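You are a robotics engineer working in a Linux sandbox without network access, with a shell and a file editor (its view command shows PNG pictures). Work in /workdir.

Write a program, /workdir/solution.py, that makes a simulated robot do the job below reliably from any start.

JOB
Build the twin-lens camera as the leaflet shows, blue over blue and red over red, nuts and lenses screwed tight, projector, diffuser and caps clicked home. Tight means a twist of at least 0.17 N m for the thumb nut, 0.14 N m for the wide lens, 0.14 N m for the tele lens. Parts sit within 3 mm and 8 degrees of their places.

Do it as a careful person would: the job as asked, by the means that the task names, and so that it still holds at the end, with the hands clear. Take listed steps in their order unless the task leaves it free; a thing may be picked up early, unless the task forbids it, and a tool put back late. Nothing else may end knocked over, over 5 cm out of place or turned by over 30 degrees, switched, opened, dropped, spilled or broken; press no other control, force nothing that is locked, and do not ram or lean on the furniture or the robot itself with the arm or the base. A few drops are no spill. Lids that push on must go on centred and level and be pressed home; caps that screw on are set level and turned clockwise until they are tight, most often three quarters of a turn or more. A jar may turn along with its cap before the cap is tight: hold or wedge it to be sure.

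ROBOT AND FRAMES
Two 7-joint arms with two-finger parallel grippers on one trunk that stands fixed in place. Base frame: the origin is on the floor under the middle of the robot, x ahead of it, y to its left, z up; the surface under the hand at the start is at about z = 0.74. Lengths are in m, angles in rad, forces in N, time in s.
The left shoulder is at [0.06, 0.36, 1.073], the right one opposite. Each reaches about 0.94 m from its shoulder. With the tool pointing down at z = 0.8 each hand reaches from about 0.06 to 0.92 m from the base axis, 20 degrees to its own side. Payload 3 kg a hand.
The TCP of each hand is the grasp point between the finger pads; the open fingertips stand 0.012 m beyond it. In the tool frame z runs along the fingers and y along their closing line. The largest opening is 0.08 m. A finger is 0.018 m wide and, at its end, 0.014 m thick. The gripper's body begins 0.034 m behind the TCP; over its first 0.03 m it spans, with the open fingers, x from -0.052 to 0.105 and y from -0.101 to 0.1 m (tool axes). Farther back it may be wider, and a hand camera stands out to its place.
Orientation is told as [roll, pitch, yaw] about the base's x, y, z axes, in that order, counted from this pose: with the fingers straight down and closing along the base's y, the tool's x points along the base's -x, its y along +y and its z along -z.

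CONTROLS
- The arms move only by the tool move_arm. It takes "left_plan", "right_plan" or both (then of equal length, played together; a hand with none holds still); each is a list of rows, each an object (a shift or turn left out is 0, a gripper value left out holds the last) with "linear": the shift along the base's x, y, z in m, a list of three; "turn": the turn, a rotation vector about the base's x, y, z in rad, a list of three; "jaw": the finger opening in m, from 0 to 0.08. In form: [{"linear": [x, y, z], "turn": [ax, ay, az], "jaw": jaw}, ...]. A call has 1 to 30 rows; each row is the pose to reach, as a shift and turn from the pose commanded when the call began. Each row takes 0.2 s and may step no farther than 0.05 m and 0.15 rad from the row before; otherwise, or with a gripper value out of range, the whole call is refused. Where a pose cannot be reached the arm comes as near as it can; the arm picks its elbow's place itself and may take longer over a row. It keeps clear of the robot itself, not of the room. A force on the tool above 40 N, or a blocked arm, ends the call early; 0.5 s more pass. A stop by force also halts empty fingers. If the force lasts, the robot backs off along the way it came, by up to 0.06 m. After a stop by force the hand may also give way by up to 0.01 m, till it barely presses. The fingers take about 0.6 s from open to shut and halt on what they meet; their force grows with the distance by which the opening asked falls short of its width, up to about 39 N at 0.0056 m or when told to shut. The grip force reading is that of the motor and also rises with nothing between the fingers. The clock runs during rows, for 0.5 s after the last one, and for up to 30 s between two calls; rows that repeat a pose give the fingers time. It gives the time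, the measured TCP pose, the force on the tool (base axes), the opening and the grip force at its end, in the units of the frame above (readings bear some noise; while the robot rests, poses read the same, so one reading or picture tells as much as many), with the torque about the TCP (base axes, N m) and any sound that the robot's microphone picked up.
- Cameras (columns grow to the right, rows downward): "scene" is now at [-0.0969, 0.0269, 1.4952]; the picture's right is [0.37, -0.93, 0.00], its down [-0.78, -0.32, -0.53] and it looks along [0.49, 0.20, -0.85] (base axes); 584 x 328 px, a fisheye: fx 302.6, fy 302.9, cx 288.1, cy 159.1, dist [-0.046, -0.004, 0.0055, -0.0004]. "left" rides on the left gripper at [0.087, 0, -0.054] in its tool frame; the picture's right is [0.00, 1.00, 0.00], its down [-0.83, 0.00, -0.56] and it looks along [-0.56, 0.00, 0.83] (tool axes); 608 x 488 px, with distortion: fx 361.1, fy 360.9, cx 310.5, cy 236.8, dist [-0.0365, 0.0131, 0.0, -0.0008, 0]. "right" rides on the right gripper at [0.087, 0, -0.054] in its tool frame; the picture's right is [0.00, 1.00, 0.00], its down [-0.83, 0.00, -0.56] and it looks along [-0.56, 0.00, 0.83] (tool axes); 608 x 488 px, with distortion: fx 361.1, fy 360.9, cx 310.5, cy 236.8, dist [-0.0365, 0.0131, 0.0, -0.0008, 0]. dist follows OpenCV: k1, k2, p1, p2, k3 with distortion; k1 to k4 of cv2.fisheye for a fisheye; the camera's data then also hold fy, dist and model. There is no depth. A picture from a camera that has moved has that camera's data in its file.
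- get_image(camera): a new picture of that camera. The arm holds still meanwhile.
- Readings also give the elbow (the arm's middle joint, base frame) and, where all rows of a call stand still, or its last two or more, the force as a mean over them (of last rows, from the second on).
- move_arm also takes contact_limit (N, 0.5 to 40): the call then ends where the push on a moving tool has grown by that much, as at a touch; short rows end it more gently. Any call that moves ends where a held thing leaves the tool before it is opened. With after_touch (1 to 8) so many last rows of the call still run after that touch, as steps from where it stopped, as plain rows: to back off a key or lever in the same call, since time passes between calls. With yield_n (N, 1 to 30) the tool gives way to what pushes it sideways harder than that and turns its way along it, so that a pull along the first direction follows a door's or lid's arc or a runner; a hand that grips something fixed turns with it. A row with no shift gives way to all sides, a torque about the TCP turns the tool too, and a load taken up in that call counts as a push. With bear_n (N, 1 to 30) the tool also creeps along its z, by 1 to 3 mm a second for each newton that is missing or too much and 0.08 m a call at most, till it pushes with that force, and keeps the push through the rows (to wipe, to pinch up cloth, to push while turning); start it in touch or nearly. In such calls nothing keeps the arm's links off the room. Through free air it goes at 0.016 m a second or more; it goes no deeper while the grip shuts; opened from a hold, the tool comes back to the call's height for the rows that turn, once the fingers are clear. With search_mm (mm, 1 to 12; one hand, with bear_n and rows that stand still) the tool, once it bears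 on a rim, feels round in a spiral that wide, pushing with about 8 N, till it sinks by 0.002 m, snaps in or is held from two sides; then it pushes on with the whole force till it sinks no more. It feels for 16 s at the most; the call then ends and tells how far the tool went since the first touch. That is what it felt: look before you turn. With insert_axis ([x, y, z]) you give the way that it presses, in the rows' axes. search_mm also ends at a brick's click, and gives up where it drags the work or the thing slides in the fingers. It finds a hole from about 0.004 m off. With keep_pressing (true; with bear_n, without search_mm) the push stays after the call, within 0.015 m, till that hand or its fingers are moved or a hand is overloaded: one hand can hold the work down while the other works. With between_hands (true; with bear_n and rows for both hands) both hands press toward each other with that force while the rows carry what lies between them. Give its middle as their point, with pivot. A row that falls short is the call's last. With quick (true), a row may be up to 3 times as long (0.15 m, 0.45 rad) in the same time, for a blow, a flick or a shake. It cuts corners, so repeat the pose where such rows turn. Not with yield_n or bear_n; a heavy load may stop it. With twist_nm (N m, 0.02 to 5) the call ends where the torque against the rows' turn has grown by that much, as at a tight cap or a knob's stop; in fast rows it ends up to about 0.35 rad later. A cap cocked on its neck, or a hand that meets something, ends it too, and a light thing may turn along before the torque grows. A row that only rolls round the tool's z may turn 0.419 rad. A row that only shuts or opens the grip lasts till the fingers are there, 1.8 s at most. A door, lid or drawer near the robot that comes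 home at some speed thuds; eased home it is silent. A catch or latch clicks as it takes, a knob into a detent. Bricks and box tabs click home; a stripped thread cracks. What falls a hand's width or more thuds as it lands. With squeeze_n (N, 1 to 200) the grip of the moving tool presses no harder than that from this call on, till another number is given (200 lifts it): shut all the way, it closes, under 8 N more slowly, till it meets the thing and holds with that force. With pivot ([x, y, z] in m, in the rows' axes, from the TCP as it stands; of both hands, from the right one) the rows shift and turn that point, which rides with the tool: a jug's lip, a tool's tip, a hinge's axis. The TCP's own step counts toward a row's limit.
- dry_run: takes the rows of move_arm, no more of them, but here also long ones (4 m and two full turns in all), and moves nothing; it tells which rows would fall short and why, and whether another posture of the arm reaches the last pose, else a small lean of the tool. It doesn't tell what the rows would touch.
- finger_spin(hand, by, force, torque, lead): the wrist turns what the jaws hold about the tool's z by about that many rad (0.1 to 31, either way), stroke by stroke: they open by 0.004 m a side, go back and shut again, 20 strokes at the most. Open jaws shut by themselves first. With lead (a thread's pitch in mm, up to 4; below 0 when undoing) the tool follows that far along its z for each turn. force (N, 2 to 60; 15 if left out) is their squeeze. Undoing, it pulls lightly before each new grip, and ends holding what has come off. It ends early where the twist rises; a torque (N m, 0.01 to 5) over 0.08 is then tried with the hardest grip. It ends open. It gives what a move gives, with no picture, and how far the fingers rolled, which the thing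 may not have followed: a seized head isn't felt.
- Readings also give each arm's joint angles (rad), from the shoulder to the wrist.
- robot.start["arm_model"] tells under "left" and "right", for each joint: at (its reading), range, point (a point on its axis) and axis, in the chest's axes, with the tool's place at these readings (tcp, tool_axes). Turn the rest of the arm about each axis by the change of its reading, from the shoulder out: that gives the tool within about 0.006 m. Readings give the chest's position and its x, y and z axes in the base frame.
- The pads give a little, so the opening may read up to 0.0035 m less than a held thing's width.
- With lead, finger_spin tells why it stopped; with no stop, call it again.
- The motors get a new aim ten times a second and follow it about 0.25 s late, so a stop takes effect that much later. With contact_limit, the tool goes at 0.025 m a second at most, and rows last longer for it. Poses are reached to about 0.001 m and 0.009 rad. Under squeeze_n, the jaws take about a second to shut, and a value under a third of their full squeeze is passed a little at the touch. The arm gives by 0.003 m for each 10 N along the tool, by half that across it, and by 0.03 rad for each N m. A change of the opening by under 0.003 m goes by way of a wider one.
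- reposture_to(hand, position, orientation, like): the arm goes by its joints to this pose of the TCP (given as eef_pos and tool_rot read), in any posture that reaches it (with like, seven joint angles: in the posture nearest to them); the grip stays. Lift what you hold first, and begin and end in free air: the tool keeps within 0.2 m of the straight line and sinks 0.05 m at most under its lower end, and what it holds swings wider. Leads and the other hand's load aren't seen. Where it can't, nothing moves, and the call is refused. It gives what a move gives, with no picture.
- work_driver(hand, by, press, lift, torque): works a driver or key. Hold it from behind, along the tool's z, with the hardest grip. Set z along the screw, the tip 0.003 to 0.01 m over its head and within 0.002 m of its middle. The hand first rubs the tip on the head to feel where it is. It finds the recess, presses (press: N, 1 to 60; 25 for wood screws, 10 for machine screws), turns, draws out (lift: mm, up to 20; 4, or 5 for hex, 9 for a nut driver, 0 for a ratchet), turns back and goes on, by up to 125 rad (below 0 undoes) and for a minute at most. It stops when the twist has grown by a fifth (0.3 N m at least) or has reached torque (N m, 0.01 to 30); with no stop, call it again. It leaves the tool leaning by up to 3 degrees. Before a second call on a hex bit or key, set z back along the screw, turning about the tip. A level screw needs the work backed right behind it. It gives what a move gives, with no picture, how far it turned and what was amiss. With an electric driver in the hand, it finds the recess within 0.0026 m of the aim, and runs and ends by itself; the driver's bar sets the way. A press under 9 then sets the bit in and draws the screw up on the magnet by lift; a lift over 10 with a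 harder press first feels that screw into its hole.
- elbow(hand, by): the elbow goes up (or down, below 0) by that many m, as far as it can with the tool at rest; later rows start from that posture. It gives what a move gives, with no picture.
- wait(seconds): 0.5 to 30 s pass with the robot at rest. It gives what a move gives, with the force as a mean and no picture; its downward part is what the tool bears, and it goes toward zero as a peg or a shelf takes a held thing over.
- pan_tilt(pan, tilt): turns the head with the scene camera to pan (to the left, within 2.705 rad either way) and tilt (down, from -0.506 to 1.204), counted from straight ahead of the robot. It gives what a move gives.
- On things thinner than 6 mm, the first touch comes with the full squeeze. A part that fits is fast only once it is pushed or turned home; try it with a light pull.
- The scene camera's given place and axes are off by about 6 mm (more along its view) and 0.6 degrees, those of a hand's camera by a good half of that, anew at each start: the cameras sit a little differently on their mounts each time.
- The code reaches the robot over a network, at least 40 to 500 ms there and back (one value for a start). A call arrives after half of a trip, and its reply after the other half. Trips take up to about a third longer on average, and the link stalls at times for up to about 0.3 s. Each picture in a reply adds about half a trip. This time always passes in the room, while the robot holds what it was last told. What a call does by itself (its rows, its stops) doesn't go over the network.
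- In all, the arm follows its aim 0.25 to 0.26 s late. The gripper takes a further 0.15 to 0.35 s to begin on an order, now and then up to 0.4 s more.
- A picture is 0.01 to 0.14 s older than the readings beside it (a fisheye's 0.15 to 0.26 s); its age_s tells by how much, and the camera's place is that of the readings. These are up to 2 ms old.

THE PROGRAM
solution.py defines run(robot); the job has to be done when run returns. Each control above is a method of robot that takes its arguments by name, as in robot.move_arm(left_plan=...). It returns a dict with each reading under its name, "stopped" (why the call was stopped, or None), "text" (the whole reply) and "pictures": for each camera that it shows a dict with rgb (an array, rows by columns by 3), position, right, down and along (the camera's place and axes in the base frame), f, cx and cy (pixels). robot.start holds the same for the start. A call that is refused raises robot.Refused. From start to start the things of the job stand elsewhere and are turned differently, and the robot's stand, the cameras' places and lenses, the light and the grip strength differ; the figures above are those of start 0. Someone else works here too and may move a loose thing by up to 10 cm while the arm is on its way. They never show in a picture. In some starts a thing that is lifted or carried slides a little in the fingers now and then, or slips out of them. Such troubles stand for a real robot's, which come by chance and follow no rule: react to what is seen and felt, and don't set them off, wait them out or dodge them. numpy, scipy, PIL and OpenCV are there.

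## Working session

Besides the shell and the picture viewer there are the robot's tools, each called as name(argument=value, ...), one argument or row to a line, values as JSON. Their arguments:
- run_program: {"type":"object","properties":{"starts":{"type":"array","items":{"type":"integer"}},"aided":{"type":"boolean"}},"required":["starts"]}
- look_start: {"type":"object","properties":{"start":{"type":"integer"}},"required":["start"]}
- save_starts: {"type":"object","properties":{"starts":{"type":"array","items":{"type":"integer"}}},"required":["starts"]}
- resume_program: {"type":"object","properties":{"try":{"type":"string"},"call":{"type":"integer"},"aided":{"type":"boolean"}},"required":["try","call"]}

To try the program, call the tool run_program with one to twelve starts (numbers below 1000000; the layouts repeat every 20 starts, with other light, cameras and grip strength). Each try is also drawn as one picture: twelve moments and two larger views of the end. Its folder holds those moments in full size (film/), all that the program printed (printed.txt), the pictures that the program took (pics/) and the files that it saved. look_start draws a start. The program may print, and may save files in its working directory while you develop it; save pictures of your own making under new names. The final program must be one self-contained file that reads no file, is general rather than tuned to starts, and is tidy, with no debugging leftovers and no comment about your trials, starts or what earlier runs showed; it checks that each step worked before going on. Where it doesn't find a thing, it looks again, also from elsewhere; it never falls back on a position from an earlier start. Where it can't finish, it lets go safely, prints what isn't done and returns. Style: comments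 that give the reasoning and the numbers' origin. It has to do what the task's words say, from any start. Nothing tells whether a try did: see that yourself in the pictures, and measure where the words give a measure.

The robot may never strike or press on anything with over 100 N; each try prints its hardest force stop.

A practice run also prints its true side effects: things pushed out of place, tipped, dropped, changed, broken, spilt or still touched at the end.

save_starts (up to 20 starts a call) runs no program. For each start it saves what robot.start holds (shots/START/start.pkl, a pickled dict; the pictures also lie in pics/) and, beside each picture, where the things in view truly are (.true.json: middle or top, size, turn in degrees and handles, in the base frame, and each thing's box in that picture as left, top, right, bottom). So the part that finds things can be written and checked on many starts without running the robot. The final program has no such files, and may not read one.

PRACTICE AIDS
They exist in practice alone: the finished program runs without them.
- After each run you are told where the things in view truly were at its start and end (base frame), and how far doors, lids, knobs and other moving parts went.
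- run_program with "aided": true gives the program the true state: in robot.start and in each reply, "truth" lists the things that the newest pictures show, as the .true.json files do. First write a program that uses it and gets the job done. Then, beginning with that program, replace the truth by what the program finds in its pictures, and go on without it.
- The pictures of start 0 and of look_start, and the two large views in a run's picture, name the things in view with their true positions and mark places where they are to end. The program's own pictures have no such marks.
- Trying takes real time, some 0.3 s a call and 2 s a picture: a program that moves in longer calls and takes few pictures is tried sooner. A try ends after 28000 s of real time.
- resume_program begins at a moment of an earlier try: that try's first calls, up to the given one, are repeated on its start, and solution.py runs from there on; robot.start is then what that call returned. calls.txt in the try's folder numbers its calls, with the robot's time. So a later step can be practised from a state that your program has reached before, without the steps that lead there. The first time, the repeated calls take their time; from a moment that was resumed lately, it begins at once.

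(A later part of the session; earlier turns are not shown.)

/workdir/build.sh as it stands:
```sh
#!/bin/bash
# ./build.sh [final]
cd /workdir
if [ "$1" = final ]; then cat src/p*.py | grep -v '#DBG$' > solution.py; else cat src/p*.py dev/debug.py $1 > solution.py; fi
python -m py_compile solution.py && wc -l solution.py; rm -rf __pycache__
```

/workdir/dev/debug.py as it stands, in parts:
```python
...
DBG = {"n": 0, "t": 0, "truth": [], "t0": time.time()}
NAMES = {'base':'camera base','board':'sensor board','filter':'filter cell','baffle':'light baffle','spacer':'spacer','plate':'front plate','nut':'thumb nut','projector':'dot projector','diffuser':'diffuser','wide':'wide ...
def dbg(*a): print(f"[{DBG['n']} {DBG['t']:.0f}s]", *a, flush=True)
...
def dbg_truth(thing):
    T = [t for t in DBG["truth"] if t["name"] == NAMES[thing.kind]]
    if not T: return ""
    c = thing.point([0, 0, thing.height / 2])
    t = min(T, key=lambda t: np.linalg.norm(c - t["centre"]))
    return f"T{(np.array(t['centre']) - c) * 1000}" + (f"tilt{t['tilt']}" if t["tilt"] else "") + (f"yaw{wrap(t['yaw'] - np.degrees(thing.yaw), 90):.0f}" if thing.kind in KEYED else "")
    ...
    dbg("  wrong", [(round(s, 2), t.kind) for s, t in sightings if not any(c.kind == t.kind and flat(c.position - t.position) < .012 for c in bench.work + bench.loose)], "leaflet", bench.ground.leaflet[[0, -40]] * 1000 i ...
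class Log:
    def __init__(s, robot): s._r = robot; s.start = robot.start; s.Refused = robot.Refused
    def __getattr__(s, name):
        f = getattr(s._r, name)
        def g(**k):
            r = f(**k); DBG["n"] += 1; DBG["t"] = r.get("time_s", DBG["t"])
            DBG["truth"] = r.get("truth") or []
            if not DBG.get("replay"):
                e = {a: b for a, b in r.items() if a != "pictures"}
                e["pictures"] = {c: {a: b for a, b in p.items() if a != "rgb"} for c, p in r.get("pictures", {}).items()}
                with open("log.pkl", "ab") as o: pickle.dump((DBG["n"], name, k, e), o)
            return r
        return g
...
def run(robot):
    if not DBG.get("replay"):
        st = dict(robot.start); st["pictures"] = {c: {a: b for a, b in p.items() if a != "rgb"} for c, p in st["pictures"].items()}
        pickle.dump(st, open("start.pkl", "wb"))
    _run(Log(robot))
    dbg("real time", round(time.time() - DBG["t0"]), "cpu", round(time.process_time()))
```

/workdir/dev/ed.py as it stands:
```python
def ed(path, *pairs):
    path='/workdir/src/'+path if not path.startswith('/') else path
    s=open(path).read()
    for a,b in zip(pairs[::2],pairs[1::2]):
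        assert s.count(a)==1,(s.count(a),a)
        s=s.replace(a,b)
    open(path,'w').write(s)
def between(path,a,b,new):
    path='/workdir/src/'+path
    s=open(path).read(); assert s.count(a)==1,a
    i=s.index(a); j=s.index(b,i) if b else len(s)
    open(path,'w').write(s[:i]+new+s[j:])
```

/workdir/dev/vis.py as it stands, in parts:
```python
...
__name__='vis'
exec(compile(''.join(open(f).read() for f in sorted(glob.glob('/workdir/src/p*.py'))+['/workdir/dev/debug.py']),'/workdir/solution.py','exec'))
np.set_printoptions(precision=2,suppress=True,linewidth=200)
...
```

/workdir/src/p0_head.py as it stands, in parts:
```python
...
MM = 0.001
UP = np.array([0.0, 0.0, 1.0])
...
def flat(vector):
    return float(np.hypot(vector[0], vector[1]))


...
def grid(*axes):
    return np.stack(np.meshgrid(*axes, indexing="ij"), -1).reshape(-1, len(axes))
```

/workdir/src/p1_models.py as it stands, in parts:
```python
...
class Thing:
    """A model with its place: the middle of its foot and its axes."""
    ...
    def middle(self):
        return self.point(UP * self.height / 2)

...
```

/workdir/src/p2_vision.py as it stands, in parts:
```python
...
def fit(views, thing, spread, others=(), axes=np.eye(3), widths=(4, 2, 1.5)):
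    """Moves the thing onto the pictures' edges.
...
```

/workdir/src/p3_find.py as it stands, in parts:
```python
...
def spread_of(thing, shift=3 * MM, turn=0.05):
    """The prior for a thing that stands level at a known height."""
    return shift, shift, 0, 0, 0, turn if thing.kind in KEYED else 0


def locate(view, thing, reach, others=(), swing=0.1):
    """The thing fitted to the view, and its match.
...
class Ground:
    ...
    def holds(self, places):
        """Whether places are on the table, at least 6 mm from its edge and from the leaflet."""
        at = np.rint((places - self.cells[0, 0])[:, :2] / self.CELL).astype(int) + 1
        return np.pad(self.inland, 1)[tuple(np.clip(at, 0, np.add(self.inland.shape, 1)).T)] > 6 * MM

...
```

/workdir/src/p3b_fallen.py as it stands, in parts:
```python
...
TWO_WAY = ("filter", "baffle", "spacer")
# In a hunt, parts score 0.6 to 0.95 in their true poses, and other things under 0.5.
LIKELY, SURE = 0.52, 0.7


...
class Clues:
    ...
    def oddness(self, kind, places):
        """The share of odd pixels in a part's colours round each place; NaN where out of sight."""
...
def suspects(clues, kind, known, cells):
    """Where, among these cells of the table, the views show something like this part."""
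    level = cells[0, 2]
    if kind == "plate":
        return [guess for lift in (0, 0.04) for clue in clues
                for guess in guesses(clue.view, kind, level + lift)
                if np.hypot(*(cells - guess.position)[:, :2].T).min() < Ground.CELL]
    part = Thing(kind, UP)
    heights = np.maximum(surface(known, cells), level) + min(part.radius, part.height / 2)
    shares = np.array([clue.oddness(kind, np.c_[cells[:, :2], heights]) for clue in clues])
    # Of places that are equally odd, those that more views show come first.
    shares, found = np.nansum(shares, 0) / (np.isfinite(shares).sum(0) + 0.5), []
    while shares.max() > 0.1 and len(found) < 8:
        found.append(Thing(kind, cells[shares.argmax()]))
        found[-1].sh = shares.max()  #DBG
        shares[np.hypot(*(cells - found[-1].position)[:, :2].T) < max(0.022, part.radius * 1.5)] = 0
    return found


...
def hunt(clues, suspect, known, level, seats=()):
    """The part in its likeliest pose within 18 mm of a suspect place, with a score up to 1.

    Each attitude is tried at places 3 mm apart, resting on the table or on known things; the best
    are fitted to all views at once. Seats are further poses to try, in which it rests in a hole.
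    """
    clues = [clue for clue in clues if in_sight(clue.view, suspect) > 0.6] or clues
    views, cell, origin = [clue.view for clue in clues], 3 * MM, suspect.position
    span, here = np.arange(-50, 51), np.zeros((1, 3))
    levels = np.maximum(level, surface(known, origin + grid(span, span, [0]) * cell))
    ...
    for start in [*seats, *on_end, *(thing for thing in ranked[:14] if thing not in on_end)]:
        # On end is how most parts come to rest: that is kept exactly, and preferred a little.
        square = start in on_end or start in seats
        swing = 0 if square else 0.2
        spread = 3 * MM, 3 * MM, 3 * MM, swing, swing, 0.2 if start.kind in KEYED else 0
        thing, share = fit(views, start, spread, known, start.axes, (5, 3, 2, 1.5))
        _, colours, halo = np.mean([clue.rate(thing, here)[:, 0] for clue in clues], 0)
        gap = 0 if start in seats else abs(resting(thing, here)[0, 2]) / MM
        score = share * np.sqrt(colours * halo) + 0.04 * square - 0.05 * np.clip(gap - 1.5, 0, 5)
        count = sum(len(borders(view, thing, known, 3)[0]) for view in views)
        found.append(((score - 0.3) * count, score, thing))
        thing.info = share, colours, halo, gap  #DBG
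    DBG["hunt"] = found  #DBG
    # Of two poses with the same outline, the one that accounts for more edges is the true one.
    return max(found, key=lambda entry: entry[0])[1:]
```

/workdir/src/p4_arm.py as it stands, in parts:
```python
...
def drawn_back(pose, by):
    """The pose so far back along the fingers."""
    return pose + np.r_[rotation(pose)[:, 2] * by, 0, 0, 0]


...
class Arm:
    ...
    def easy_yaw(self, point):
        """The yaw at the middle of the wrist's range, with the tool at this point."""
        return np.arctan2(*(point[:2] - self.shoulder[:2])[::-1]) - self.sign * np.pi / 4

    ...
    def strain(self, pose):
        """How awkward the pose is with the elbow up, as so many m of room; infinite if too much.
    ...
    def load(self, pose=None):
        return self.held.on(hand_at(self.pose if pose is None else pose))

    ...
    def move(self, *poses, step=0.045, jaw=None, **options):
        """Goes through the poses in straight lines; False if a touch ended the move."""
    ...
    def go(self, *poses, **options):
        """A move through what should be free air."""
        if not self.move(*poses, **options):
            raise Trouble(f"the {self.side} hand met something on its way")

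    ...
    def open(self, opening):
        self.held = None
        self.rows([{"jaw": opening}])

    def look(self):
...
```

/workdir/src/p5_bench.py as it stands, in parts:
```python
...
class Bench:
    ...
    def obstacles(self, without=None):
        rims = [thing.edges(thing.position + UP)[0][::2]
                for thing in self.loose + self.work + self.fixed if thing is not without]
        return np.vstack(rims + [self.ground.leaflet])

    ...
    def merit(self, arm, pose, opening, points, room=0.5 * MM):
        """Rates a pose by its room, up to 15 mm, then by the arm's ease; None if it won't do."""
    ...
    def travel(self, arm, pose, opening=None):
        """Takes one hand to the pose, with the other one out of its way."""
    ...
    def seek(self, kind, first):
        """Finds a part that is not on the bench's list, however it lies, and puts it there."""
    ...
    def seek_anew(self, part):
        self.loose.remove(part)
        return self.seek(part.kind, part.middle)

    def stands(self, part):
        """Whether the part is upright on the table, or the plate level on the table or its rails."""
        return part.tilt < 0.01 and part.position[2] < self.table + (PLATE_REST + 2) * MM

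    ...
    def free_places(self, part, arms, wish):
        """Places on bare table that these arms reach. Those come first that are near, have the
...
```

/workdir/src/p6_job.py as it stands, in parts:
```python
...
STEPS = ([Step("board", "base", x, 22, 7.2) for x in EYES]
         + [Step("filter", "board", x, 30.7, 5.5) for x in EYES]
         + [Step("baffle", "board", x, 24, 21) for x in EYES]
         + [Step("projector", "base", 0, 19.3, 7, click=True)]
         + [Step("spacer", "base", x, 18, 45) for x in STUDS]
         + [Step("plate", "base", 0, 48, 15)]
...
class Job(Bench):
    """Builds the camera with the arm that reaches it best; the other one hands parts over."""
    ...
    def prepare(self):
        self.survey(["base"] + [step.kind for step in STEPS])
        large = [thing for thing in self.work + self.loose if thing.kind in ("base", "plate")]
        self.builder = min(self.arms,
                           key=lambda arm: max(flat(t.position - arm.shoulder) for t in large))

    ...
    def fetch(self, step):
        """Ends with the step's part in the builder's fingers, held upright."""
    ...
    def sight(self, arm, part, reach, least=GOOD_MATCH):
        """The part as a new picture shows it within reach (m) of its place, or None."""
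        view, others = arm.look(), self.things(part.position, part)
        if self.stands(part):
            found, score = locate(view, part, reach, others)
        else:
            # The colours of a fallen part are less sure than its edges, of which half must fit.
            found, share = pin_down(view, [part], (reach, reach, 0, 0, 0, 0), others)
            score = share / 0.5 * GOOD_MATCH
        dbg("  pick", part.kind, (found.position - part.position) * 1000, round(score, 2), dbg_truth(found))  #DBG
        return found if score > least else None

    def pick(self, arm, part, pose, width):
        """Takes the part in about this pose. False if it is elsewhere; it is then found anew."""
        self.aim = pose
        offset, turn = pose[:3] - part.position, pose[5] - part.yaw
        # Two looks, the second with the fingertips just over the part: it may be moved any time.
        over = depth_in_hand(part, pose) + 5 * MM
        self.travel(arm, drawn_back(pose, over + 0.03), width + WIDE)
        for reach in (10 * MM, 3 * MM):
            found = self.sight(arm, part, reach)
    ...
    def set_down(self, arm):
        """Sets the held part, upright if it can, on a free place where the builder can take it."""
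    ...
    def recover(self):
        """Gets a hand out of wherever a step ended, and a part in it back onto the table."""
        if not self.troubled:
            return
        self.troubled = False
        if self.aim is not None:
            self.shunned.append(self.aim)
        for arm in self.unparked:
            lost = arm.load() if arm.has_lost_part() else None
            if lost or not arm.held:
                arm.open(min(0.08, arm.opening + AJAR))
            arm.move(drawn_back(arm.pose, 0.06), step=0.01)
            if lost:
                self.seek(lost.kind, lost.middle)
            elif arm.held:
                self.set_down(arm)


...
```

```bash
cd /workdir/dev && (OTHER=1 ./py t_hunt.py > /tmp/h0.txt) & (cd /workdir/dev; OTHER=1 L=0.35 C=3.5 B=0.8 ./py t_hunt.py >/tmp/h2.txt); wait; paste -d'\n' /tmp/h0.txt /tmp/h2.txt | cut -c1-150
```

```text
 0 nut        90 rank 0/7 d  1 sh 0.51  7s OK 0.73 (0.79 0.86 1.00 0.6) t91 e0.6 | bad: 0.61 (0.66 0.89 0.98 0.9) t87 e3.8 others 0.75 0.62
 0 nut        90 rank 0/5 d  1 sh 0.51  7s OK 0.71 (0.77 0.86 1.00 0.5) t90 e0.5 | bad: 0.58 (0.62 0.89 0.98 0.9) t87 e3.8 others 0.58 0.72
 1 nut         0 rank 0/2 d  0 sh 0.69  7s OK 0.89 (0.89 0.95 0.96 0.2) t0 e0.4 | bad: 0.49 (0.60 0.94 0.95 3.9) t180 e3.9 others 
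 1 nut         0 rank 0/1 d  0 sh 0.69  7s OK 0.84 (0.84 0.95 0.96 0.2) t0 e0.4 | bad: 0.45 (0.56 0.94 0.95 4.0) t180 e4.0 others 
 2 diffuser  180 rank 0/3 d  1 sh 0.73  8s OK 0.84 (0.83 0.94 1.00 1.1) t180 e1.1 | bad: 0.93 (0.93 0.95 0.99 1.8) t0 e2.0 others 0.69 0.69
 2 diffuser  180 rank 0/2 d  1 sh 0.73  8s OK 0.83 (0.81 0.94 1.00 1.3) t180 e1.3 | bad: 0.94 (0.94 0.95 0.99 1.8) t0 e1.9 others 0.60
 3 wide       90 rank 0/6 d  3 sh 0.73 11s OK 0.73 (0.77 0.91 0.99 1.0) t92 e0.8 | bad: 0.44 (0.48 0.88 0.95 0.0) t82 e3.9 others 0.41 0.28
 3 wide       90 rank 0/6 d  3 sh 0.73 11s OK 0.74 (0.77 0.91 0.99 1.3) t92 e1.0 | bad: 0.28 (0.34 0.76 0.92 1.5) t73 e8.2 others 0.71 0.60
 4 tele        0 rank 0/7 d  1 sh 0.70 10s OK 0.83 (0.84 0.91 0.98 0.3) t0 e1.0 | bad: 0.50 (0.76 0.62 0.99 4.1) t180 e4.3 others 0.32 0.47
 4 tele        0 rank 0/7 d  1 sh 0.70 10s OK 0.69 (0.73 0.92 0.97 0.4) t1 e1.0 | bad: 0.34 (0.44 0.62 0.98 2.4) t180 e2.6 others 0.39 0.64
 5 spacer      0 rank 1/5 d  1 sh 0.38  5s OK 0.74 (0.79 0.80 1.00 0.4) t0 e1.0 | bad: 0.54 (0.61 0.80 1.00 0.7) t17 e3.8 others 0.44 0.38
 5 spacer      0 rank 0/5 d  1 sh 0.38  5s OK 0.58 (0.61 0.80 1.00 0.2) t0 e0.9 | bad: 0.53 (0.59 0.81 1.00 1.3) t15 e4.6 others 0.48 0.24
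 6 spacer      0 rank 0/8 d  7 sh 0.54  5s OK 0.79 (0.80 0.90 0.96 0.3) t0 e0.8 | bad: 0.52 (0.56 0.92 0.95 1.4) t16 e4.4 others 0.32 0.58
 6 spacer      0 rank 0/8 d  6 sh 0.45  5s OK 0.68 (0.69 0.90 0.96 0.3) t0 e1.0 | bad: 0.48 (0.52 0.93 0.95 0.2) t10 e3.4 others 0.42 0.38
 7 nut        90 rank 0/8 d  3 sh 0.57  7s OK 0.66 (0.69 0.89 1.00 0.0) t96 e0.6 | bad: 0.55 (0.62 0.80 0.97 0.3) t88 e4.3 others 0.32 0.48
 7 nut        90 rank 0/6 d  3 sh 0.57  7s OK 0.62 (0.65 0.89 1.00 0.3) t96 e0.7 | bad: 0.55 (0.63 0.80 0.97 0.3) t87 e4.1 others 0.24 0.40
 9 baffle      0 rank 0/3 d  7 sh 0.40  6s OK 0.87 (0.90 0.97 0.88 0.6) t0 e0.6 | bad: 0.43 (0.49 0.92 0.90 1.9) t21 e3.7 others 
 9 baffle      0 rank 0/3 d  7 sh 0.40  6s OK 0.64 (0.65 0.97 0.88 0.7) t0 e0.7 | bad: 0.39 (0.43 0.91 0.90 1.5) t20 e3.7 others 
11 projector 180 rank 0/5 d  1 sh 0.76  7s OK 0.69 (0.76 0.77 0.95 0.0) t180 e0.5 | bad: 0.35 (0.53 0.52 0.82 0.7) t144 e6.4 others 0.27 0.16
11 projector 180 rank 0/4 d  1 sh 0.76  8s OK 0.80 (0.89 0.76 0.95 0.5) t180 e1.0 | bad: 0.54 (0.68 0.72 0.90 1.5) t167 e1.8 others 0.20 0.13
12 spacer      0 rank 2/8 d  6 sh 0.58  5s OK 0.74 (0.81 0.86 0.88 0.4) t0 e0.6 | bad: 0.66 (0.71 0.91 0.95 1.0) t11 e3.2 others 0.33 0.34
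12 spacer      0 rank 2/8 d  6 sh 0.58  5s OK 0.61 (0.66 0.87 0.88 0.5) t0 e0.7 | bad: 0.49 (0.55 0.88 0.92 1.2) t13 e3.8 others 0.28 0.25
13 spacer      0 rank 1/8 d  1 sh 0.43  5s OK 0.62 (0.66 0.80 1.00 0.6) t0 e0.6 | bad: 0.57 (0.64 0.79 1.00 0.9) t13 e3.4 others 0.36 0.37
13 spacer      0 rank 1/6 d  1 sh 0.43  5s OK 0.53 (0.55 0.80 1.00 0.2) t0 e0.3 | bad: 0.50 (0.56 0.81 1.00 1.2) t15 e3.5 others 0.35 0.34
14 nut        28 rank 0/8 d  0 sh 0.72  7s OK 0.76 (0.85 0.96 0.84 0.5) t27 e0.9 | bad: 0.47 (0.58 0.95 0.86 2.5) t153 e4.9 others 0.33 0.33
14 nut        28 rank 0/5 d  0 sh 0.72  7s OK 0.72 (0.81 0.96 0.83 0.4) t26 e0.9 | bad: 0.45 (0.55 0.95 0.86 2.5) t153 e5.0 others 0.33 0.24
15 nut        41 rank 0/8 d  3 sh 0.73  7s OK 0.83 (0.90 0.95 0.90 1.0) t40 e0.8 | bad: 0.61 (0.65 0.94 0.91 1.1) t140 e4.8 others 0.31 0.26
15 nut        41 rank 0/5 d  3 sh 0.73  7s OK 0.74 (0.79 0.95 0.90 1.1) t40 e0.8 | bad: 0.53 (0.58 0.95 0.89 1.1) t140 e4.8 others 0.30 0.22
16 filter      0 rank 0/1 d  6 sh 0.28  6s OK 0.88 (0.90 0.88 1.00 0.1) t0 e0.5 | bad: 0.46 (0.53 0.77 0.97 1.5) t23 e1.5 others 
16 filter      0 rank 0/1 d  6 sh 0.28  6s OK 0.86 (0.86 0.90 1.00 1.5) t0 e1.6 | bad: None others 
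18 baffle      0 rank 0/4 d  8 sh 0.41  6s OK 0.92 (0.95 0.95 0.89 0.6) t0 e0.7 | bad: 0.49 (0.55 0.90 0.91 1.7) t16 e3.2 others 0.17
18 baffle      0 rank 0/4 d  8 sh 0.41  6s OK 0.83 (0.87 0.95 0.89 0.7) t0 e0.8 | bad: 0.48 (0.52 0.93 0.90 1.3) t13 e2.5 others 0.14
19 baffle     90 rank 0/8 d  8 sh 0.73  6s OK 0.95 (0.98 0.99 0.95 0.3) t89 e0.5 | bad: 0.47 (0.51 0.96 0.92 0.9) t72 e1.5 others 0.89 0.90
19 baffle     90 rank 0/8 d  3 sh 0.72  6s OK 0.92 (0.95 1.00 0.95 0.3) t89 e0.5 | bad: 0.43 (0.46 0.94 0.92 0.7) t70 e1.9 others 0.84 0.84
20 projector 180 rank 0/2 d  2 sh 0.73  7s OK 0.75 (0.81 0.77 1.00 0.3) t180 e0.5 | bad: 0.48 (0.64 0.69 0.94 2.4) t167 e1.6 others 0.19
20 projector 180 rank 0/1 d  2 sh 0.73  7s OK 0.80 (0.88 0.75 1.00 0.1) t180 e0.7 | bad: 0.45 (0.55 0.69 0.95 1.6) t167 e1.7 others 
21 spacer      0 rank 5/8 d  1 sh 0.48  5s OK 0.75 (0.77 0.87 0.98 0.0) t0 e0.5 | bad: 0.56 (0.62 0.85 0.96 1.2) t16 e4.5 others 0.31 0.27
21 spacer      0 rank 4/8 d  1 sh 0.48  5s OK 0.65 (0.66 0.87 0.98 0.0) t0 e0.5 | bad: 0.55 (0.60 0.88 0.96 1.6) t17 e4.7 others 0.26 0.18
22 spacer      0 rank 1/6 d  2 sh 0.42  5s OK 0.67 (0.71 0.80 1.00 1.2) t0 e1.2 | bad: 0.53 (0.59 0.80 1.00 0.9) t22 e5.6 others 0.40 0.23
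22 spacer      0 rank 1/5 d  2 sh 0.42  4s OK 0.54 (0.56 0.81 1.00 0.9) t0 e1.0 | bad: 0.49 (0.56 0.81 1.00 1.7) t13 e3.6 others 0.40 0.25
23 nut        15 rank 6/8 d 12 sh 0.42  7s OK 0.74 (0.85 0.99 0.77 0.2) t13 e0.4 | bad: 0.59 (0.63 0.99 0.79 1.9) t0 e2.0 others 0.19 0.40
23 nut        15 rank 6/8 d 12 sh 0.32  7s OK 0.66 (0.76 0.99 0.76 0.2) t13 e0.4 | bad: 0.56 (0.58 0.99 0.79 1.3) t0 e2.1 others 0.19 0.28
24 nut         0 rank 0/4 d  1 sh 0.70  7s OK 0.88 (0.87 0.95 0.99 0.1) t0 e0.6 | bad: 0.45 (0.57 0.95 1.00 4.3) t180 e4.3 others 0.34 0.30
24 nut         0 rank 0/3 d  1 sh 0.70  7s OK 0.80 (0.79 0.96 0.99 0.2) t0 e0.6 | bad: 0.39 (0.51 0.95 1.00 4.4) t180 e4.4 others 0.36 0.29
25 diffuser   93 rank 0/6 d  1 sh 0.66  8s OK 0.88 (0.91 0.92 1.00 0.6) t91 e0.5 | bad: 0.63 (0.65 0.94 0.99 0.9) t76 e1.2 others 0.22 0.34
25 diffuser   93 rank 0/1 d  1 sh 0.66  8s OK 0.86 (0.89 0.92 1.00 0.6) t91 e0.5 | bad: 0.56 (0.58 0.94 0.99 1.0) t76 e1.3 others 
26 wide       90 rank 0/8 d  3 sh 0.75 12s OK 0.66 (0.69 0.94 0.96 0.0) t93 e0.8 | bad: 0.28 (0.34 0.75 0.95 0.6) t62 e6.1 others 0.35 0.31
26 wide       90 rank 0/8 d  3 sh 0.75 12s OK 0.65 (0.68 0.94 0.97 0.0) t93 e0.7 | bad: 0.24 (0.25 0.75 0.89 0.3) t180 e2.3 others 0.51 0.55
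27 tele        0 rank 2/8 d 24 sh 0.25 10s OK 0.60 (0.62 0.87 0.96 1.2) t0 e2.3 | bad: 0.33 (0.37 0.83 0.97 0.4) t13 e5.2 others 0.25 0.16
27 tele        0 rank 2/8 d 24 sh 0.25 11s OK 0.57 (0.58 0.87 0.95 1.0) t0 e2.5 | bad: 0.34 (0.40 0.84 0.95 2.0) t6 e3.4 others 0.21 0.12
28 baffle     34 rank 0/4 d  5 sh 0.53  6s OK 0.92 (0.94 0.99 0.97 1.6) t33 e0.3 | bad: 0.50 (0.55 0.90 0.92 0.3) t51 e0.7 others 0.46
28 baffle     34 rank 0/4 d  5 sh 0.53  6s OK 0.91 (0.93 0.98 0.97 1.5) t34 e0.2 | bad: 0.43 (0.48 0.88 0.91 0.7) t49 e1.3 others 0.91
29 baffle     57 rank 0/7 d  4 sh 0.78  6s OK 0.64 (0.75 1.00 0.74 0.8) t56 e1.0 | bad: 0.36 (0.45 0.99 0.75 2.0) t70 e1.7 others 0.51 0.51
29 baffle     57 rank 0/7 d  4 sh 0.78  6s OK 0.59 (0.67 1.00 0.75 1.0) t56 e1.0 | bad: 0.27 (0.33 0.93 0.72 1.1) t70 e5.6 others 0.47 0.47
30 projector  90 rank 1/8 d  2 sh 0.79  7s OK 0.80 (0.86 0.90 0.97 0.4) t92 e0.7 | bad: 0.57 (0.64 0.86 0.95 1.4) t103 e4.0 others 0.16 0.16
30 projector  90 rank 1/8 d  2 sh 0.79  7s OK 0.79 (0.84 0.90 0.97 0.7) t92 e1.0 | bad: 0.56 (0.71 0.73 0.85 0.7) t88 e6.8 others 0.12 0.11
31 spacer     90 rank 0/8 d 12 sh 0.73  5s OK 0.78 (0.82 0.97 0.94 0.1) t89 e0.2 | bad: 0.46 (0.50 0.98 0.92 1.8) t92 e4.3 others 0.22 0.42
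31 spacer     90 rank 2/8 d 11 sh 0.54  5s OK 0.73 (0.76 0.97 0.94 0.2) t89 e0.3 | bad: 0.45 (0.51 0.98 0.94 2.3) t89 e4.9 others 0.22 0.32
32 spacer      0 rank 0/8 d  2 sh 0.39  5s OK 0.73 (0.79 0.78 0.99 0.7) t0 e1.0 | bad: 0.59 (0.64 0.84 0.99 1.3) t15 e3.3 others 0.37 0.39
32 spacer      0 rank 0/8 d  2 sh 0.39  5s OK 0.64 (0.68 0.79 0.99 0.6) t0 e0.9 | bad: 0.55 (0.61 0.81 1.00 1.3) t14 e3.7 others 0.42 0.15
33 nut         0 rank 0/4 d  1 sh 0.61  7s OK 0.86 (0.85 0.96 0.98 0.4) t0 e1.1 | bad: 0.46 (0.54 0.95 1.00 3.8) t180 e3.9 others 0.46 0.47
33 nut         0 rank 0/4 d  1 sh 0.61  6s OK 0.83 (0.82 0.96 0.98 0.2) t0 e1.1 | bad: 0.44 (0.54 0.95 1.00 3.9) t180 e4.1 others 0.38 0.41
100 spacer     90 rank 0/6 d  2 sh 0.79  3s OK 0.58 (0.61 0.89 1.00 0.5) t90 e0.9 | bad: 0.53 (0.58 0.85 0.97 1.0) t91 e3.4 others 0.28 0.17
100 spacer     90 rank 0/6 d  2 sh 0.79  3s OK 0.63 (0.66 0.89 1.00 0.5) t89 e0.7 | bad: 0.37 (0.41 0.84 0.99 0.6) t67 e4.3 others 0.09 0.21
101 spacer     90 rank 0/4 d  1 sh 0.78  4s OK 0.52 (0.59 0.89 1.00 2.1) t96 e1.3 | bad: 0.53 (0.61 0.81 0.94 0.5) t96 e4.3 others 0.26 0.24
101 spacer     90 rank 0/4 d  1 sh 0.78  3s OK 0.64 (0.68 0.91 1.00 0.9) t95 e0.6 | bad: 0.39 (0.45 0.80 0.92 1.2) t84 e5.2 others 0.18 0.20
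102 spacer     90 rank 0/5 d  4 sh 0.78  3s OK 0.55 (0.59 0.86 0.98 1.2) t97 e2.3 | bad: 0.53 (0.60 0.83 0.96 0.2) t95 e3.3 others 0.22 0.24
102 spacer     90 rank 0/5 d  4 sh 0.78  3s OK 0.57 (0.60 0.90 1.00 0.1) t91 e0.4 | bad: 0.42 (0.45 0.86 0.99 0.7) t74 e4.1 others 0.24 0.22
103 spacer     90 rank 0/5 d  4 sh 0.78  3s OK 0.61 (0.67 0.86 0.95 0.8) t86 e2.8 | bad: 0.57 (0.64 0.84 0.95 0.2) t77 e4.1 others 0.23 0.23
103 spacer     90 rank 0/5 d  4 sh 0.78  3s OK 0.55 (0.58 0.91 1.00 0.4) t92 e0.6 | bad: 0.42 (0.46 0.85 0.99 0.8) t67 e3.4 others 0.22 0.23
```

```bash
cd /workdir/dev && ./py - <<'E'
from ed import *
ed('p3b_fallen.py', '''# In a hunt, parts score 0.6 to 0.95 in their true poses, and other things under 0.5.
LIKELY, SURE = 0.52, 0.7
''', '''# In a hunt, parts score 0.6 to 1 in their true poses, and other things under 0.55.
LIKELY, SURE = 0.56, 0.68
''', '''        found.append(Thing(kind, cells[shares.argmax()]))
        found[-1].sh = shares.max()  #DBG
''', '''        found.append(Thing(kind, cells[shares.argmax()]))
        found[-1].sh = shares.max()  #DBG
''', '''        score = share * np.sqrt(colours * halo) + 0.04 * square - 0.05 * np.clip(gap - 1.5, 0, 5)
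''', '''        odd = np.nan_to_num([clue.oddness(thing.kind, thing.middle[None]) for clue in clues]).mean()
        score = (share * np.sqrt(colours * halo) + 0.1 * odd + 0.04 * square
                 - 0.05 * np.clip(gap - 1.5, 0, 5))
''', "found.append(((score - 0.3) * count", "found.append(((score - 0.36) * count", "with a score up to 1.", "with a score up to about 1.")
between('p6_job.py', "        if self.stands(part):\n            found, score = locate", "    def pick(", '''        if self.stands(part):
            found, score = locate(view, part, reach, others)
        else:
            # A fallen part was measured from three sides; a fifth of its edges show it is still there.
            (found, score), least = fit([view], part, spread_of(part, 0.3 * MM, 0), others), 0.2
        dbg("  pick", part.kind, (found.position - part.position) * 1000, round(score, 2), dbg_truth(found))  #DBG
        return found if score > least else None

''')
ed('p6_job.py', '''            arm.move(drawn_back(arm.pose, 0.06), step=0.01)
            if lost:
                self.seek(lost.kind, lost.middle)
            elif arm.held:
                self.set_down(arm)
''', '''            with suppress(Trouble):
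                arm.move(drawn_back(arm.pose, 0.06), step=0.01)
            if lost:
                self.seek(lost.kind, lost.middle)
            elif arm.held:
                self.set_down(arm)
            else:
                for part in [part for part in self.loose if not self.stands(part)][:1]:
                    self.seek_anew(part)
''')
ed('/workdir/dev/debug.py', "            r = f(**k); DBG", "            if time.time() - DBG['t0'] > DBG.get('limit', 3000) and not DBG.get('replay'): raise TimeUp()\n            r = f(**k); DBG",
 "class Log:", "class TimeUp(BaseException): pass\nclass Log:", "    _run(Log(robot))\n", "    try: _run(Log(robot))\n    except TimeUp: dbg('TIME UP')\n")
E
cat > x_topple.py <<'E'


DBG["limit"] = 1400
def topple(job, step, rng):
    job.fetch(step); arm = job.builder
    pitch, points = rng.uniform(1.0, 1.3), job.obstacles()
    for place in job.free_places(arm.load(), {arm}, 0.06)[:300]:
        poses = [np.r_[place + UP * rng.uniform(0.045, 0.06), 0, pitch, arm.easy_yaw(place) + t] for t in rng.uniform(-1.4, 1.4, 5)]
        poses = [p for p in poses if job.merit(arm, p, 0.08, points, 8 * MM) is not None and arm.strain(p) < .1 and job.ground.holds(place + grid((-.12, .12), (-.12, .12), [0])).all()]
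        if poses: break
    else:
        return job.set_down(arm)
    job.travel(arm, poses[0]); lost = arm.load()
    arm.open(arm.width + 0.012); arm.go(drawn_back(arm.pose, 0.05)); arm.look()
    dbg("TOPPLED", step.kind, [(np.array(t["centre"]) * 1000, t["tilt"]) for t in DBG["truth"] if t["name"] == NAMES[step.kind] and flat(lost.position - t["centre"]) < .1])
    job.seek(step.kind, lost.middle)
def _run(robot):
    job = Job(robot); job.prepare()
    rng = np.random.default_rng(int(robot.start["left_eef_pos"][0] * 1e4))
    steps = {s.kind: s for s in STEPS}
    kinds = list(rng.permutation(["tele", "wide", "blue cap", "red cap", "nut"]))[:3] + list(rng.permutation(["spacer", "filter", "board", "diffuser", "projector", "tele", "wide"]))
    for kind in kinds:
        step = steps[kind]; dbg("==", kind)
        for act in (lambda: topple(job, step, rng), lambda: (job.fetch(step), job.set_down(job.builder))):
            for _ in range(4):
                try: job.recover(); act(); break
                except Missing as t: dbg("MISSING", t); break
                except Trouble as t: dbg("TROUBLE", t); job.troubled = True
            else: dbg("GAVE UP", kind)
        dbg("DONE", kind)
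E
cd /workdir && ./build.sh dev/x_topple.py
```

```text
1986 solution.py
```

run_program(
  starts=[137,138,139,140],
  aided=true,
)

```text
start 137: the program crashed; ended at 316 s after 157 calls; force stops 0; side effects: none; picture: runs/030_start137/film.png
truly, at the start (base frame, m): camera base middle [0.516, 0.207, 0.771], turned -96.0 degrees; sensor board middle [0.356, 0.518, 0.747], turned 54.0 degrees; filter cell middle [0.551, 0.362, 0.747], turned 7.0 degrees; light baffle middle [0.512, 0.42, 0.751], turned -5.0 degrees; spacer middle [0.448, -0.006, 0.755], turned 54.0 degrees; sensor board middle [0.505, 0.629, 0.747], turned -123.0 degrees; filter cell middle [0.604, 0.129, 0.747], turned -53.0 degrees; light baffle middle [0.676, 0.271, 0.751], turned -21.0 degrees; spacer middle [0.494, 0.354, 0.755], turned 145.0 degrees; front plate middle [0.656, 0.512, 0.759], turned -89.0 degrees; thumb nut middle [0.39, 0.098, 0.747], turned 34.0 degrees; thumb nut middle [0.653, 0.135, 0.747], turned -144.0 degrees; dot projector middle [0.422, 0.183, 0.753], turned 102.0 degrees; diffuser middle [0.437, -0.09, 0.749], turned -89.0 degrees; wide lens middle [0.511, -0.184, 0.76], turned 27.0 degrees; lens cap middle [0.389, 0.306, 0.746], turned 150.0 degrees
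truly, at the end (base frame, m): camera base middle [0.516, 0.207, 0.771], turned -96.0 degrees; sensor board middle [0.356, 0.518, 0.747], turned 54.0 degrees; filter cell middle [0.551, 0.362, 0.747], turned 7.0 degrees; light baffle middle [0.512, 0.42, 0.751], turned -5.0 degrees; spacer middle [0.448, -0.006, 0.755], turned 54.0 degrees; filter cell middle [0.604, 0.129, 0.747], turned -53.0 degrees; spacer middle [0.494, 0.354, 0.755], turned 145.0 degrees; front plate middle [0.656, 0.512, 0.759], turned -89.0 degrees; thumb nut middle [0.443, -0.17, 0.747], turned -79.0 degrees; thumb nut middle [0.648, 0.045, 0.747], turned -136.0 degrees; dot projector middle [0.422, 0.183, 0.753], turned 102.0 degrees; diffuser middle [0.437, -0.09, 0.749], turned -89.0 degrees; wide lens middle [0.511, -0.184, 0.76], turned 27.0 degrees; lens cap middle [0.389, 0.306, 0.746], turned 150.0 degrees; tele lens middle [0.496, -0.101, 0.77], turned 106.0 degrees; lens cap middle [0.61, -0.044, 0.746], turned 61.0 degrees
, (0.88, 'diffuser'), (0.91, 'diffuser'), (0.74, 'baffle'), (0.82, 'diffuser'), (0.8, 'baffle'), (0.86, 'diffuser'), (0.77, 'spacer'), (0.8, 'spacer'), (0.79, 'nut')] leaflet [[722.  -14.8 740. ]
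 [766.  402.8 740. ]]
[100 178s] == nut
[104 206s]   pick nut [-0.5  0.6  0. ] 0.98 T[ 0.5 -0.1 -0. ]
[107 210s]   pick nut [ 0.2 -0.4  0. ] 0.99 T[ 0.3  0.3 -0. ]
[114 220s]   pick nut [ 0.  -0.6  0. ] 1.0 T[-0.7  0.9 -0. ]tilt1
[114 220s]   held [-0.6  0.1 18.1] 0.0231 T[-0.7  0.9 -0. ]tilt1
[117 229s]   unwind left 0.6 -> 0.195 [ 0.2  0.4  0.3 -2.   1.   0. ]
[123 238s] TOPPLED nut [(array([ 443., -170.,  747.]), 0)]
[136 272s] seek nut [ 444. -170.] 0.93 [ 443.2 -170.5  747.1] 0 T[-0.2  0.5 -0.1]
[140 289s]   pick nut [0.9 0.5 0. ] 1.0 T[-0.1 -0.3 -0. ]
[143 293s]   pick nut [ 0.4 -0.2  0. ] 0.98 T[-0.5 -0.1 -0. ]
[152 304s]   pick nut [-0.1  0.7  0. ] 1.0 T[-0.4  0.2 -0. ]
[152 304s]   held [-0.6 -0.1 17.1] 0.0231 T[-0.4  0.2 -0. ]
[153 307s]   set down left nut [647.6  46.2 757.2] [  0.    0.6 -21.5   0.4   0. ]
[157 316s] DONE nut
[157 316s] == red cap
Traceback (most recent call last):
  File "solution.py", line 1954, in run
    try: _run(Log(robot))
         ~~~~^^^^^^^^^^^^
  File "solution.py", line 1982, in _run
    try: job.recover(); act(); break
                        ~~~^^
  File "solution.py", line 1980, in <lambda>
    for act in (lambda: topple(job, step, rng), lambda: (job.fetch(step), job.set_down(job.builder))):
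                        ~~~~~~^^^^^^^^^^^^^^^^
  File "solution.py", line 1961, in topple
    job.fetch(step); arm = job.builder
    ~~~~~~~~~^^^^^^
  File "solution.py", line 1552, in fetch
    part = min(parts or [self.seek(step.kind, self.work[0].position)], key=lambda thing: (
  File "solution.py", line 1553, in <lambda>
    self.stands(thing), flat(thing.position - self.seat(step).position)))
                                              ~~~~~~~~~^^^^^^
  File "solution.py", line 1523, in seat
    host = self.host(step)
  File "solution.py", line 1518, in host
    return min((thing for thing in self.work if thing.kind == step.host),
ValueError: min() iterable argument is empty

start 138: the program crashed; ended at 135 s after 99 calls; force stops 0; side effects: none; picture: runs/030_start138/film.png
truly, at the start (base frame, m): camera base middle [0.539, 0.203, 0.771], turned -94.0 degrees; sensor board middle [0.384, 0.341, 0.747], turned 41.0 degrees; filter cell middle [0.442, 0.286, 0.747], turned 167.0 degrees; light baffle middle [0.483, 0.415, 0.751], turned 138.0 degrees; spacer middle [0.581, 0.029, 0.755], turned 154.0 degrees; sensor board middle [0.367, 0.145, 0.747], turned 134.0 degrees; filter cell middle [0.647, 0.296, 0.747], turned -17.0 degrees; light baffle middle [0.409, 0.478, 0.751], turned -75.0 degrees; spacer middle [0.702, 0.176, 0.755], turned -136.0 degrees; front plate middle [0.596, 0.532, 0.759], turned -115.0 degrees; thumb nut middle [0.441, 0.116, 0.747], turned -1.0 degrees; thumb nut middle [0.607, -0.042, 0.747], turned -27.0 degrees; dot projector middle [0.494, -0.119, 0.753], turned -67.0 degrees; diffuser middle [0.457, 0.232, 0.749], turned -66.0 degrees; wide lens middle [0.661, 0.122, 0.76], turned -178.0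 degrees; lens cap middle [0.336, 0.054, 0.746], turned 124.0 degrees
truly, at the end (base frame, m): camera base middle [0.539, 0.203, 0.771], turned -94.0 degrees; sensor board middle [0.384, 0.341, 0.747], turned 41.0 degrees; filter cell middle [0.442, 0.286, 0.747], turned 167.0 degrees; light baffle middle [0.483, 0.415, 0.751], turned 138.0 degrees; spacer middle [0.581, 0.029, 0.755], turned 154.0 degrees; sensor board middle [0.367, 0.145, 0.747], turned 134.0 degrees; filter cell middle [0.647, 0.296, 0.747], turned -17.0 degrees; light baffle middle [0.409, 0.478, 0.751], turned -75.0 degrees; spacer middle [0.702, 0.176, 0.755], turned -136.0 degrees; front plate middle [0.596, 0.532, 0.759], turned -115.0 degrees; thumb nut middle [0.441, 0.116, 0.747], turned -1.0 degrees; thumb nut middle [0.607, -0.042, 0.747], turned -27.0 degrees; dot projector middle [0.494, -0.119, 0.753], turned -67.0 degrees; diffuser middle [0.457, 0.232, 0.749], turned -66.0 degrees; wide lens middle [0.661, 0.122, 0.76], turned -178.0 degrees; lens cap middle [0.336, 0.054, 0.746], turned 124.0 degrees
0.88, 0.85, 0.82]
[99 134s]   stock baffle [483.4 414.3 740. ] 0 [0.97, 0.96, 0.93, 0.9, 0.9]
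[99 134s]   stock projector [ 494.8 -118.5  740. ] 0 [0.93, 0.91, 0.9, 0.87, 0.84, 0.83]
[99 134s]   stock diffuser [457.3 231.7 740. ] 0 [1.0, 1.0, 0.99, 0.99]
[99 134s]   stock filter [442.4 286.  740. ] 0 [0.95, 0.91, 0.9, 0.89, 0.81]
[99 134s]   stock tele [475.3  42.8 740. ] 0 [0.89, 0.89, 0.88, 0.86]
[99 134s]   stock board [367.4 145.  740. ] -46 [0.91, 0.86, 0.85]
[99 134s]   stock blue cap [335.4  54.2 740. ] 0 [0.99, 0.98]
[99 134s]   stock board [383.7 340.8 740. ] 41 [0.92, 0.91, 0.79]
[99 134s]   stock baffle [409.2 477.9 740. ] 0 [0.92, 0.89]
[99 134s]   wrong [(0.79, 'diffuser'), (0.9, 'diffuser'), (0.73, 'nut'), (0.77, 'spacer'), (0.77, 'nut'), (0.88, 'diffuser'), (0.84, 'diffuser'), (0.8, 'nut'), (0.9, 'diffuser'), (0.89, 'diffuser'), (0.74, 'nut'), (0.76, 'nut'), (0.89, 'diffuser'), (0.76, 'nut'), (0.87, 'diffuser'), (0.81, 'nut'), (0.88, 'diffuser'), (0.88, 'diffuser')] leaflet [[747.3  88.1 740. ]
 [732.7 507.9 740. ]]
[99 134s] == red cap
Traceback (most recent call last):
  File "solution.py", line 1954, in run
    try: _run(Log(robot))
         ~~~~^^^^^^^^^^^^
  File "solution.py", line 1982, in _run
    try: job.recover(); act(); break
                        ~~~^^
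  File "solution.py", line 1980, in <lambda>
    for act in (lambda: topple(job, step, rng), lambda: (job.fetch(step), job.set_down(job.builder))):
                        ~~~~~~^^^^^^^^^^^^^^^^
  File "solution.py", line 1961, in topple
    job.fetch(step); arm = job.builder
    ~~~~~~~~~^^^^^^
  File "solution.py", line 1552, in fetch
    part = min(parts or [self.seek(step.kind, self.work[0].position)], key=lambda thing: (
  File "solution.py", line 1553, in <lambda>
    self.stands(thing), flat(thing.position - self.seat(step).position)))
                                              ~~~~~~~~~^^^^^^
  File "solution.py", line 1523, in seat
    host = self.host(step)
  File "solution.py", line 1518, in host
    return min((thing for thing in self.work if thing.kind == step.host),
ValueError: min() iterable argument is empty

start 139: the program crashed; ended at 412 s after 197 calls; force stops 0; side effects: none; picture: runs/030_start139/film.png
truly, at the start (base frame, m): camera base middle [0.668, 0.202, 0.771], turned -174.0 degrees; sensor board middle [0.492, 0.341, 0.747], turned 61.0 degrees; filter cell middle [0.582, 0.298, 0.747], turned -174.0 degrees; light baffle middle [0.527, 0.604, 0.751], turned -120.0 degrees; spacer middle [0.627, -0.159, 0.755], turned -126.0 degrees; sensor board middle [0.586, 0.096, 0.747], turned 114.0 degrees; light baffle middle [0.571, 0.428, 0.751], turned 118.0 degrees; spacer middle [0.629, 0.003, 0.755], turned -166.0 degrees; front plate middle [0.704, 0.385, 0.759], turned -96.0 degrees; thumb nut middle [0.735, -0.104, 0.747], turned 171.0 degrees; thumb nut middle [0.545, -0.144, 0.747], turned -39.0 degrees; dot projector middle [0.617, 0.04, 0.753], turned 92.0 degrees; diffuser middle [0.683,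 0.07, 0.749], turned 42.0 degrees; wide lens middle [0.45, 0.19, 0.76], turned 163.0 degrees; lens cap middle [0.486, -0.175, 0.746], turned 85.0 degrees; tele lens middle [0.793, -0.153, 0.77], turned 109.0 degrees
truly, at the end (base frame, m): camera base middle [0.668, 0.202, 0.771], turned -174.0 degrees; sensor board middle [0.492, 0.341, 0.747], turned 61.0 degrees; spacer middle [0.627, -0.159, 0.755], turned -126.0 degrees; sensor board middle [0.586, 0.096, 0.747], turned 114.0 degrees; light baffle middle [0.571, 0.428, 0.751], turned 118.0 degrees; spacer middle [0.629, 0.003, 0.755], turned -166.0 degrees; front plate middle [0.704, 0.385, 0.759], turned -96.0 degrees; thumb nut middle [0.735, -0.104, 0.747], turned 171.0 degrees; thumb nut middle [0.564, -0.073, 0.747], turned 113.0 degrees; dot projector middle [0.617, 0.04, 0.753], turned 92.0 degrees; diffuser middle [0.683, 0.07, 0.749], turned 42.0 degrees; wide lens middle [0.45, 0.19, 0.76], turned 163.0 degrees; lens cap middle [0.486, -0.175, 0.746], turned 85.0 degrees; tele lens middle [0.793, -0.153, 0.77], turned 109.0 degrees; lens cap middle [0.45, 0.093, 0.746], turned 121.0 degrees; leaflet middle [0.923, 0.124, 0.873], turned -91.0 degrees
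 [551.8 -82.9 752.3] 98 T[-0.8 -0.1 -0.3]tilt90
[142 282s]   shift left nut 98 [  0.  -22.9  17.8] 23.6 [48.7 26.1  0. ]
[147 303s]   pick nut [-0.1  0.4  0. ] 0.58 T[-0.7 -0.4 -0.3]tilt90
[150 306s]   pick nut [-0.1 -0.1  0. ] 0.58 T[-0.7 -0.3 -0.3]tilt90
[157 317s]   held [-10.2   0.3   8. ] 0.0227 T[-0.7 -0.3 -0.3]tilt90
[158 318s]   set down left nut [562.2 -75.6 759.7] [   0.    49.3 -137.3   25.6    0. ]
[161 327s]   unwind left 0.38 -> 0.094 [-0.6 -0.2 -0.4  0.  -2.  -4. ]
[177 368s] seek nut [560. -74.] 0.93 [561.8 -75.3 747.4] 0 T[ 0.2 -0.7 -0.4]
[179 382s]   unwind right -0.41 -> -0.408 [-0.1 -0.1 -0.3  0.   2.  -3. ]
[180 384s]   unwind right -0.41 -> -0.408 [0. 0. 0. 0. 0. 0.]
[183 390s]   pick nut [ 0.4 -0.5  0. ] 0.98 T[-0.2 -0.2 -0. ]
[186 393s]   pick nut [ 0.2 -0.2  0. ] 1.0 T[-0.4  0.  -0. ]
[192 401s]   pick nut [ 0.2 -0.4  0. ] 1.0 T[-0.7  1.4 -0. ]
[192 401s]   held [-0.3  0.3 18.1] 0.0231 T[-0.7  1.4 -0. ]
[193 404s]   set down left nut [564.  -73.7 758.1] [  0.    0.  -85.7   0.1   0. ]
[197 412s] DONE nut
[197 412s] == blue cap
Traceback (most recent call last):
  File "solution.py", line 1954, in run
    try: _run(Log(robot))
         ~~~~^^^^^^^^^^^^
  File "solution.py", line 1982, in _run
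    try: job.recover(); act(); break
                        ~~~^^
  File "solution.py", line 1980, in <lambda>
    for act in (lambda: topple(job, step, rng), lambda: (job.fetch(step), job.set_down(job.builder))):
                        ~~~~~~^^^^^^^^^^^^^^^^
  File "solution.py", line 1961, in topple
    job.fetch(step); arm = job.builder
    ~~~~~~~~~^^^^^^
  File "solution.py", line 1552, in fetch
    part = min(parts or [self.seek(step.kind, self.work[0].position)], key=lambda thing: (
  File "solution.py", line 1553, in <lambda>
    self.stands(thing), flat(thing.position - self.seat(step).position)))
                                              ~~~~~~~~~^^^^^^
  File "solution.py", line 1523, in seat
    host = self.host(step)
  File "solution.py", line 1518, in host
    return min((thing for thing in self.work if thing.kind == step.host),
ValueError: min() iterable argument is empty

start 140: the program crashed; ended at 146 s after 99 calls; force stops 0; side effects: none; picture: runs/030_start140/film.png
truly, at the start (base frame, m): camera base middle [0.451, 0.345, 0.771], turned -79.0 degrees; sensor board middle [0.389, 0.515, 0.747], turned 156.0 degrees; filter cell middle [0.673, 0.369, 0.747], turned 92.0 degrees; light baffle middle [0.473, 0.534, 0.751], turned -146.0 degrees; spacer middle [0.642, -0.172, 0.755], turned 45.0 degrees; sensor board middle [0.674, 0.262, 0.747], turned -57.0 degrees; light baffle middle [0.55, 0.546, 0.751], turned 112.0 degrees; spacer middle [0.499, 0.101, 0.755], turned 10.0 degrees; front plate middle [0.655, 0.513, 0.759], turned -88.0 degrees; thumb nut middle [0.548, 0.029, 0.747], turned -106.0 degrees; thumb nut middle [0.583, -0.062, 0.747], turned -129.0 degrees; dot projector middle [0.691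, -0.233, 0.753], turned 89.0 degrees; diffuser middle [0.612, 0.235, 0.749], turned 86.0 degrees; wide lens middle [0.701, -0.045, 0.76], turned 91.0 degrees; lens cap middle [0.49, -0.211, 0.746], turned -66.0 degrees; tele lens middle [0.478, -0.009, 0.77], turned 12.0 degrees
truly, at the end (base frame, m): camera base middle [0.451, 0.345, 0.771], turned -79.0 degrees; sensor board middle [0.389, 0.515, 0.747], turned 156.0 degrees; light baffle middle [0.473, 0.534, 0.751], turned -146.0 degrees; spacer middle [0.642, -0.172, 0.755], turned 45.0 degrees; sensor board middle [0.674, 0.262, 0.747], turned -57.0 degrees; light baffle middle [0.55, 0.546, 0.751], turned 112.0 degrees; spacer middle [0.499, 0.101, 0.755], turned 10.0 degrees; front plate middle [0.655, 0.513, 0.759], turned -88.0 degrees; thumb nut middle [0.548, 0.029, 0.747], turned -106.0 degrees; thumb nut middle [0.583, -0.062, 0.747], turned -129.0 degrees; dot projector middle [0.691, -0.233, 0.753], turned 89.0 degrees; wide lens middle [0.701, -0.045, 0.76], turned 91.0 degrees; lens cap middle [0.49, -0.211, 0.746], turned -66.0 degrees; tele lens middle [0.478, -0.009, 0.77], turned 12.0 degrees; lens cap middle [0.363, 0.001, 0.746], turned -135.0 degrees; leaflet middle [0.841, 0.325, 0.873], turned -83.0 degrees
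1.2 -46.2 740. ] 0 [0.91, 0.9, 0.9, 0.89, 0.82, 0.8]
[99 145s]   stock filter [471.  603.4 740. ] 0 [0.97, 0.92, 0.91, 0.89]
[99 145s]   stock baffle [473.4 534.1 740. ] 0 [0.91, 0.91, 0.91, 0.88]
[99 145s]   stock projector [ 691. -233.  740.] 0 [0.93, 0.89, 0.84, 0.78, 0.77]
[99 145s]   stock tele [478.   -9.3 740. ] 0 [0.89, 0.88, 0.88]
[99 145s]   stock red cap [362.6   1.3 740. ] 0 [0.98, 0.97]
[99 145s]   stock board [674.5 261.7 740. ] -57 [0.92, 0.87]
[99 145s]   stock board [389.  514.8 740. ] -24 [0.88, 0.86]
[99 145s]   wrong [(0.82, 'baffle'), (0.78, 'nut'), (0.84, 'diffuser'), (0.79, 'nut'), (0.89, 'diffuser'), (0.78, 'nut'), (0.82, 'diffuser'), (0.77, 'diffuser'), (0.77, 'baffle'), (0.9, 'diffuser'), (0.91, 'diffuser'), (0.8, 'baffle'), (0.9, 'diffuser'), (0.75, 'diffuser'), (0.74, 'baffle'), (0.77, 'nut'), (0.79, 'diffuser'), (0.89, 'diffuser'), (0.78, 'baffle'), (0.73, 'baffle'), (0.88, 'diffuser'), (0.78, 'nut'), (0.79, 'nut'), (0.76, 'baffle'), (0.77, 'baffle')] leaflet [[777.2 106.  740. ]
 [718.8 522.  740. ]]
[99 145s] == blue cap
Traceback (most recent call last):
  File "solution.py", line 1954, in run
    try: _run(Log(robot))
         ~~~~^^^^^^^^^^^^
  File "solution.py", line 1982, in _run
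    try: job.recover(); act(); break
                        ~~~^^
  File "solution.py", line 1980, in <lambda>
    for act in (lambda: topple(job, step, rng), lambda: (job.fetch(step), job.set_down(job.builder))):
                        ~~~~~~^^^^^^^^^^^^^^^^
  File "solution.py", line 1961, in topple
    job.fetch(step); arm = job.builder
    ~~~~~~~~~^^^^^^
  File "solution.py", line 1552, in fetch
    part = min(parts or [self.seek(step.kind, self.work[0].position)], key=lambda thing: (
  File "solution.py", line 1553, in <lambda>
    self.stands(thing), flat(thing.position - self.seat(step).position)))
                                              ~~~~~~~~~^^^^^^
  File "solution.py", line 1523, in seat
    host = self.host(step)
  File "solution.py", line 1518, in host
    return min((thing for thing in self.work if thing.kind == step.host),
ValueError: min() iterable argument is empty
```

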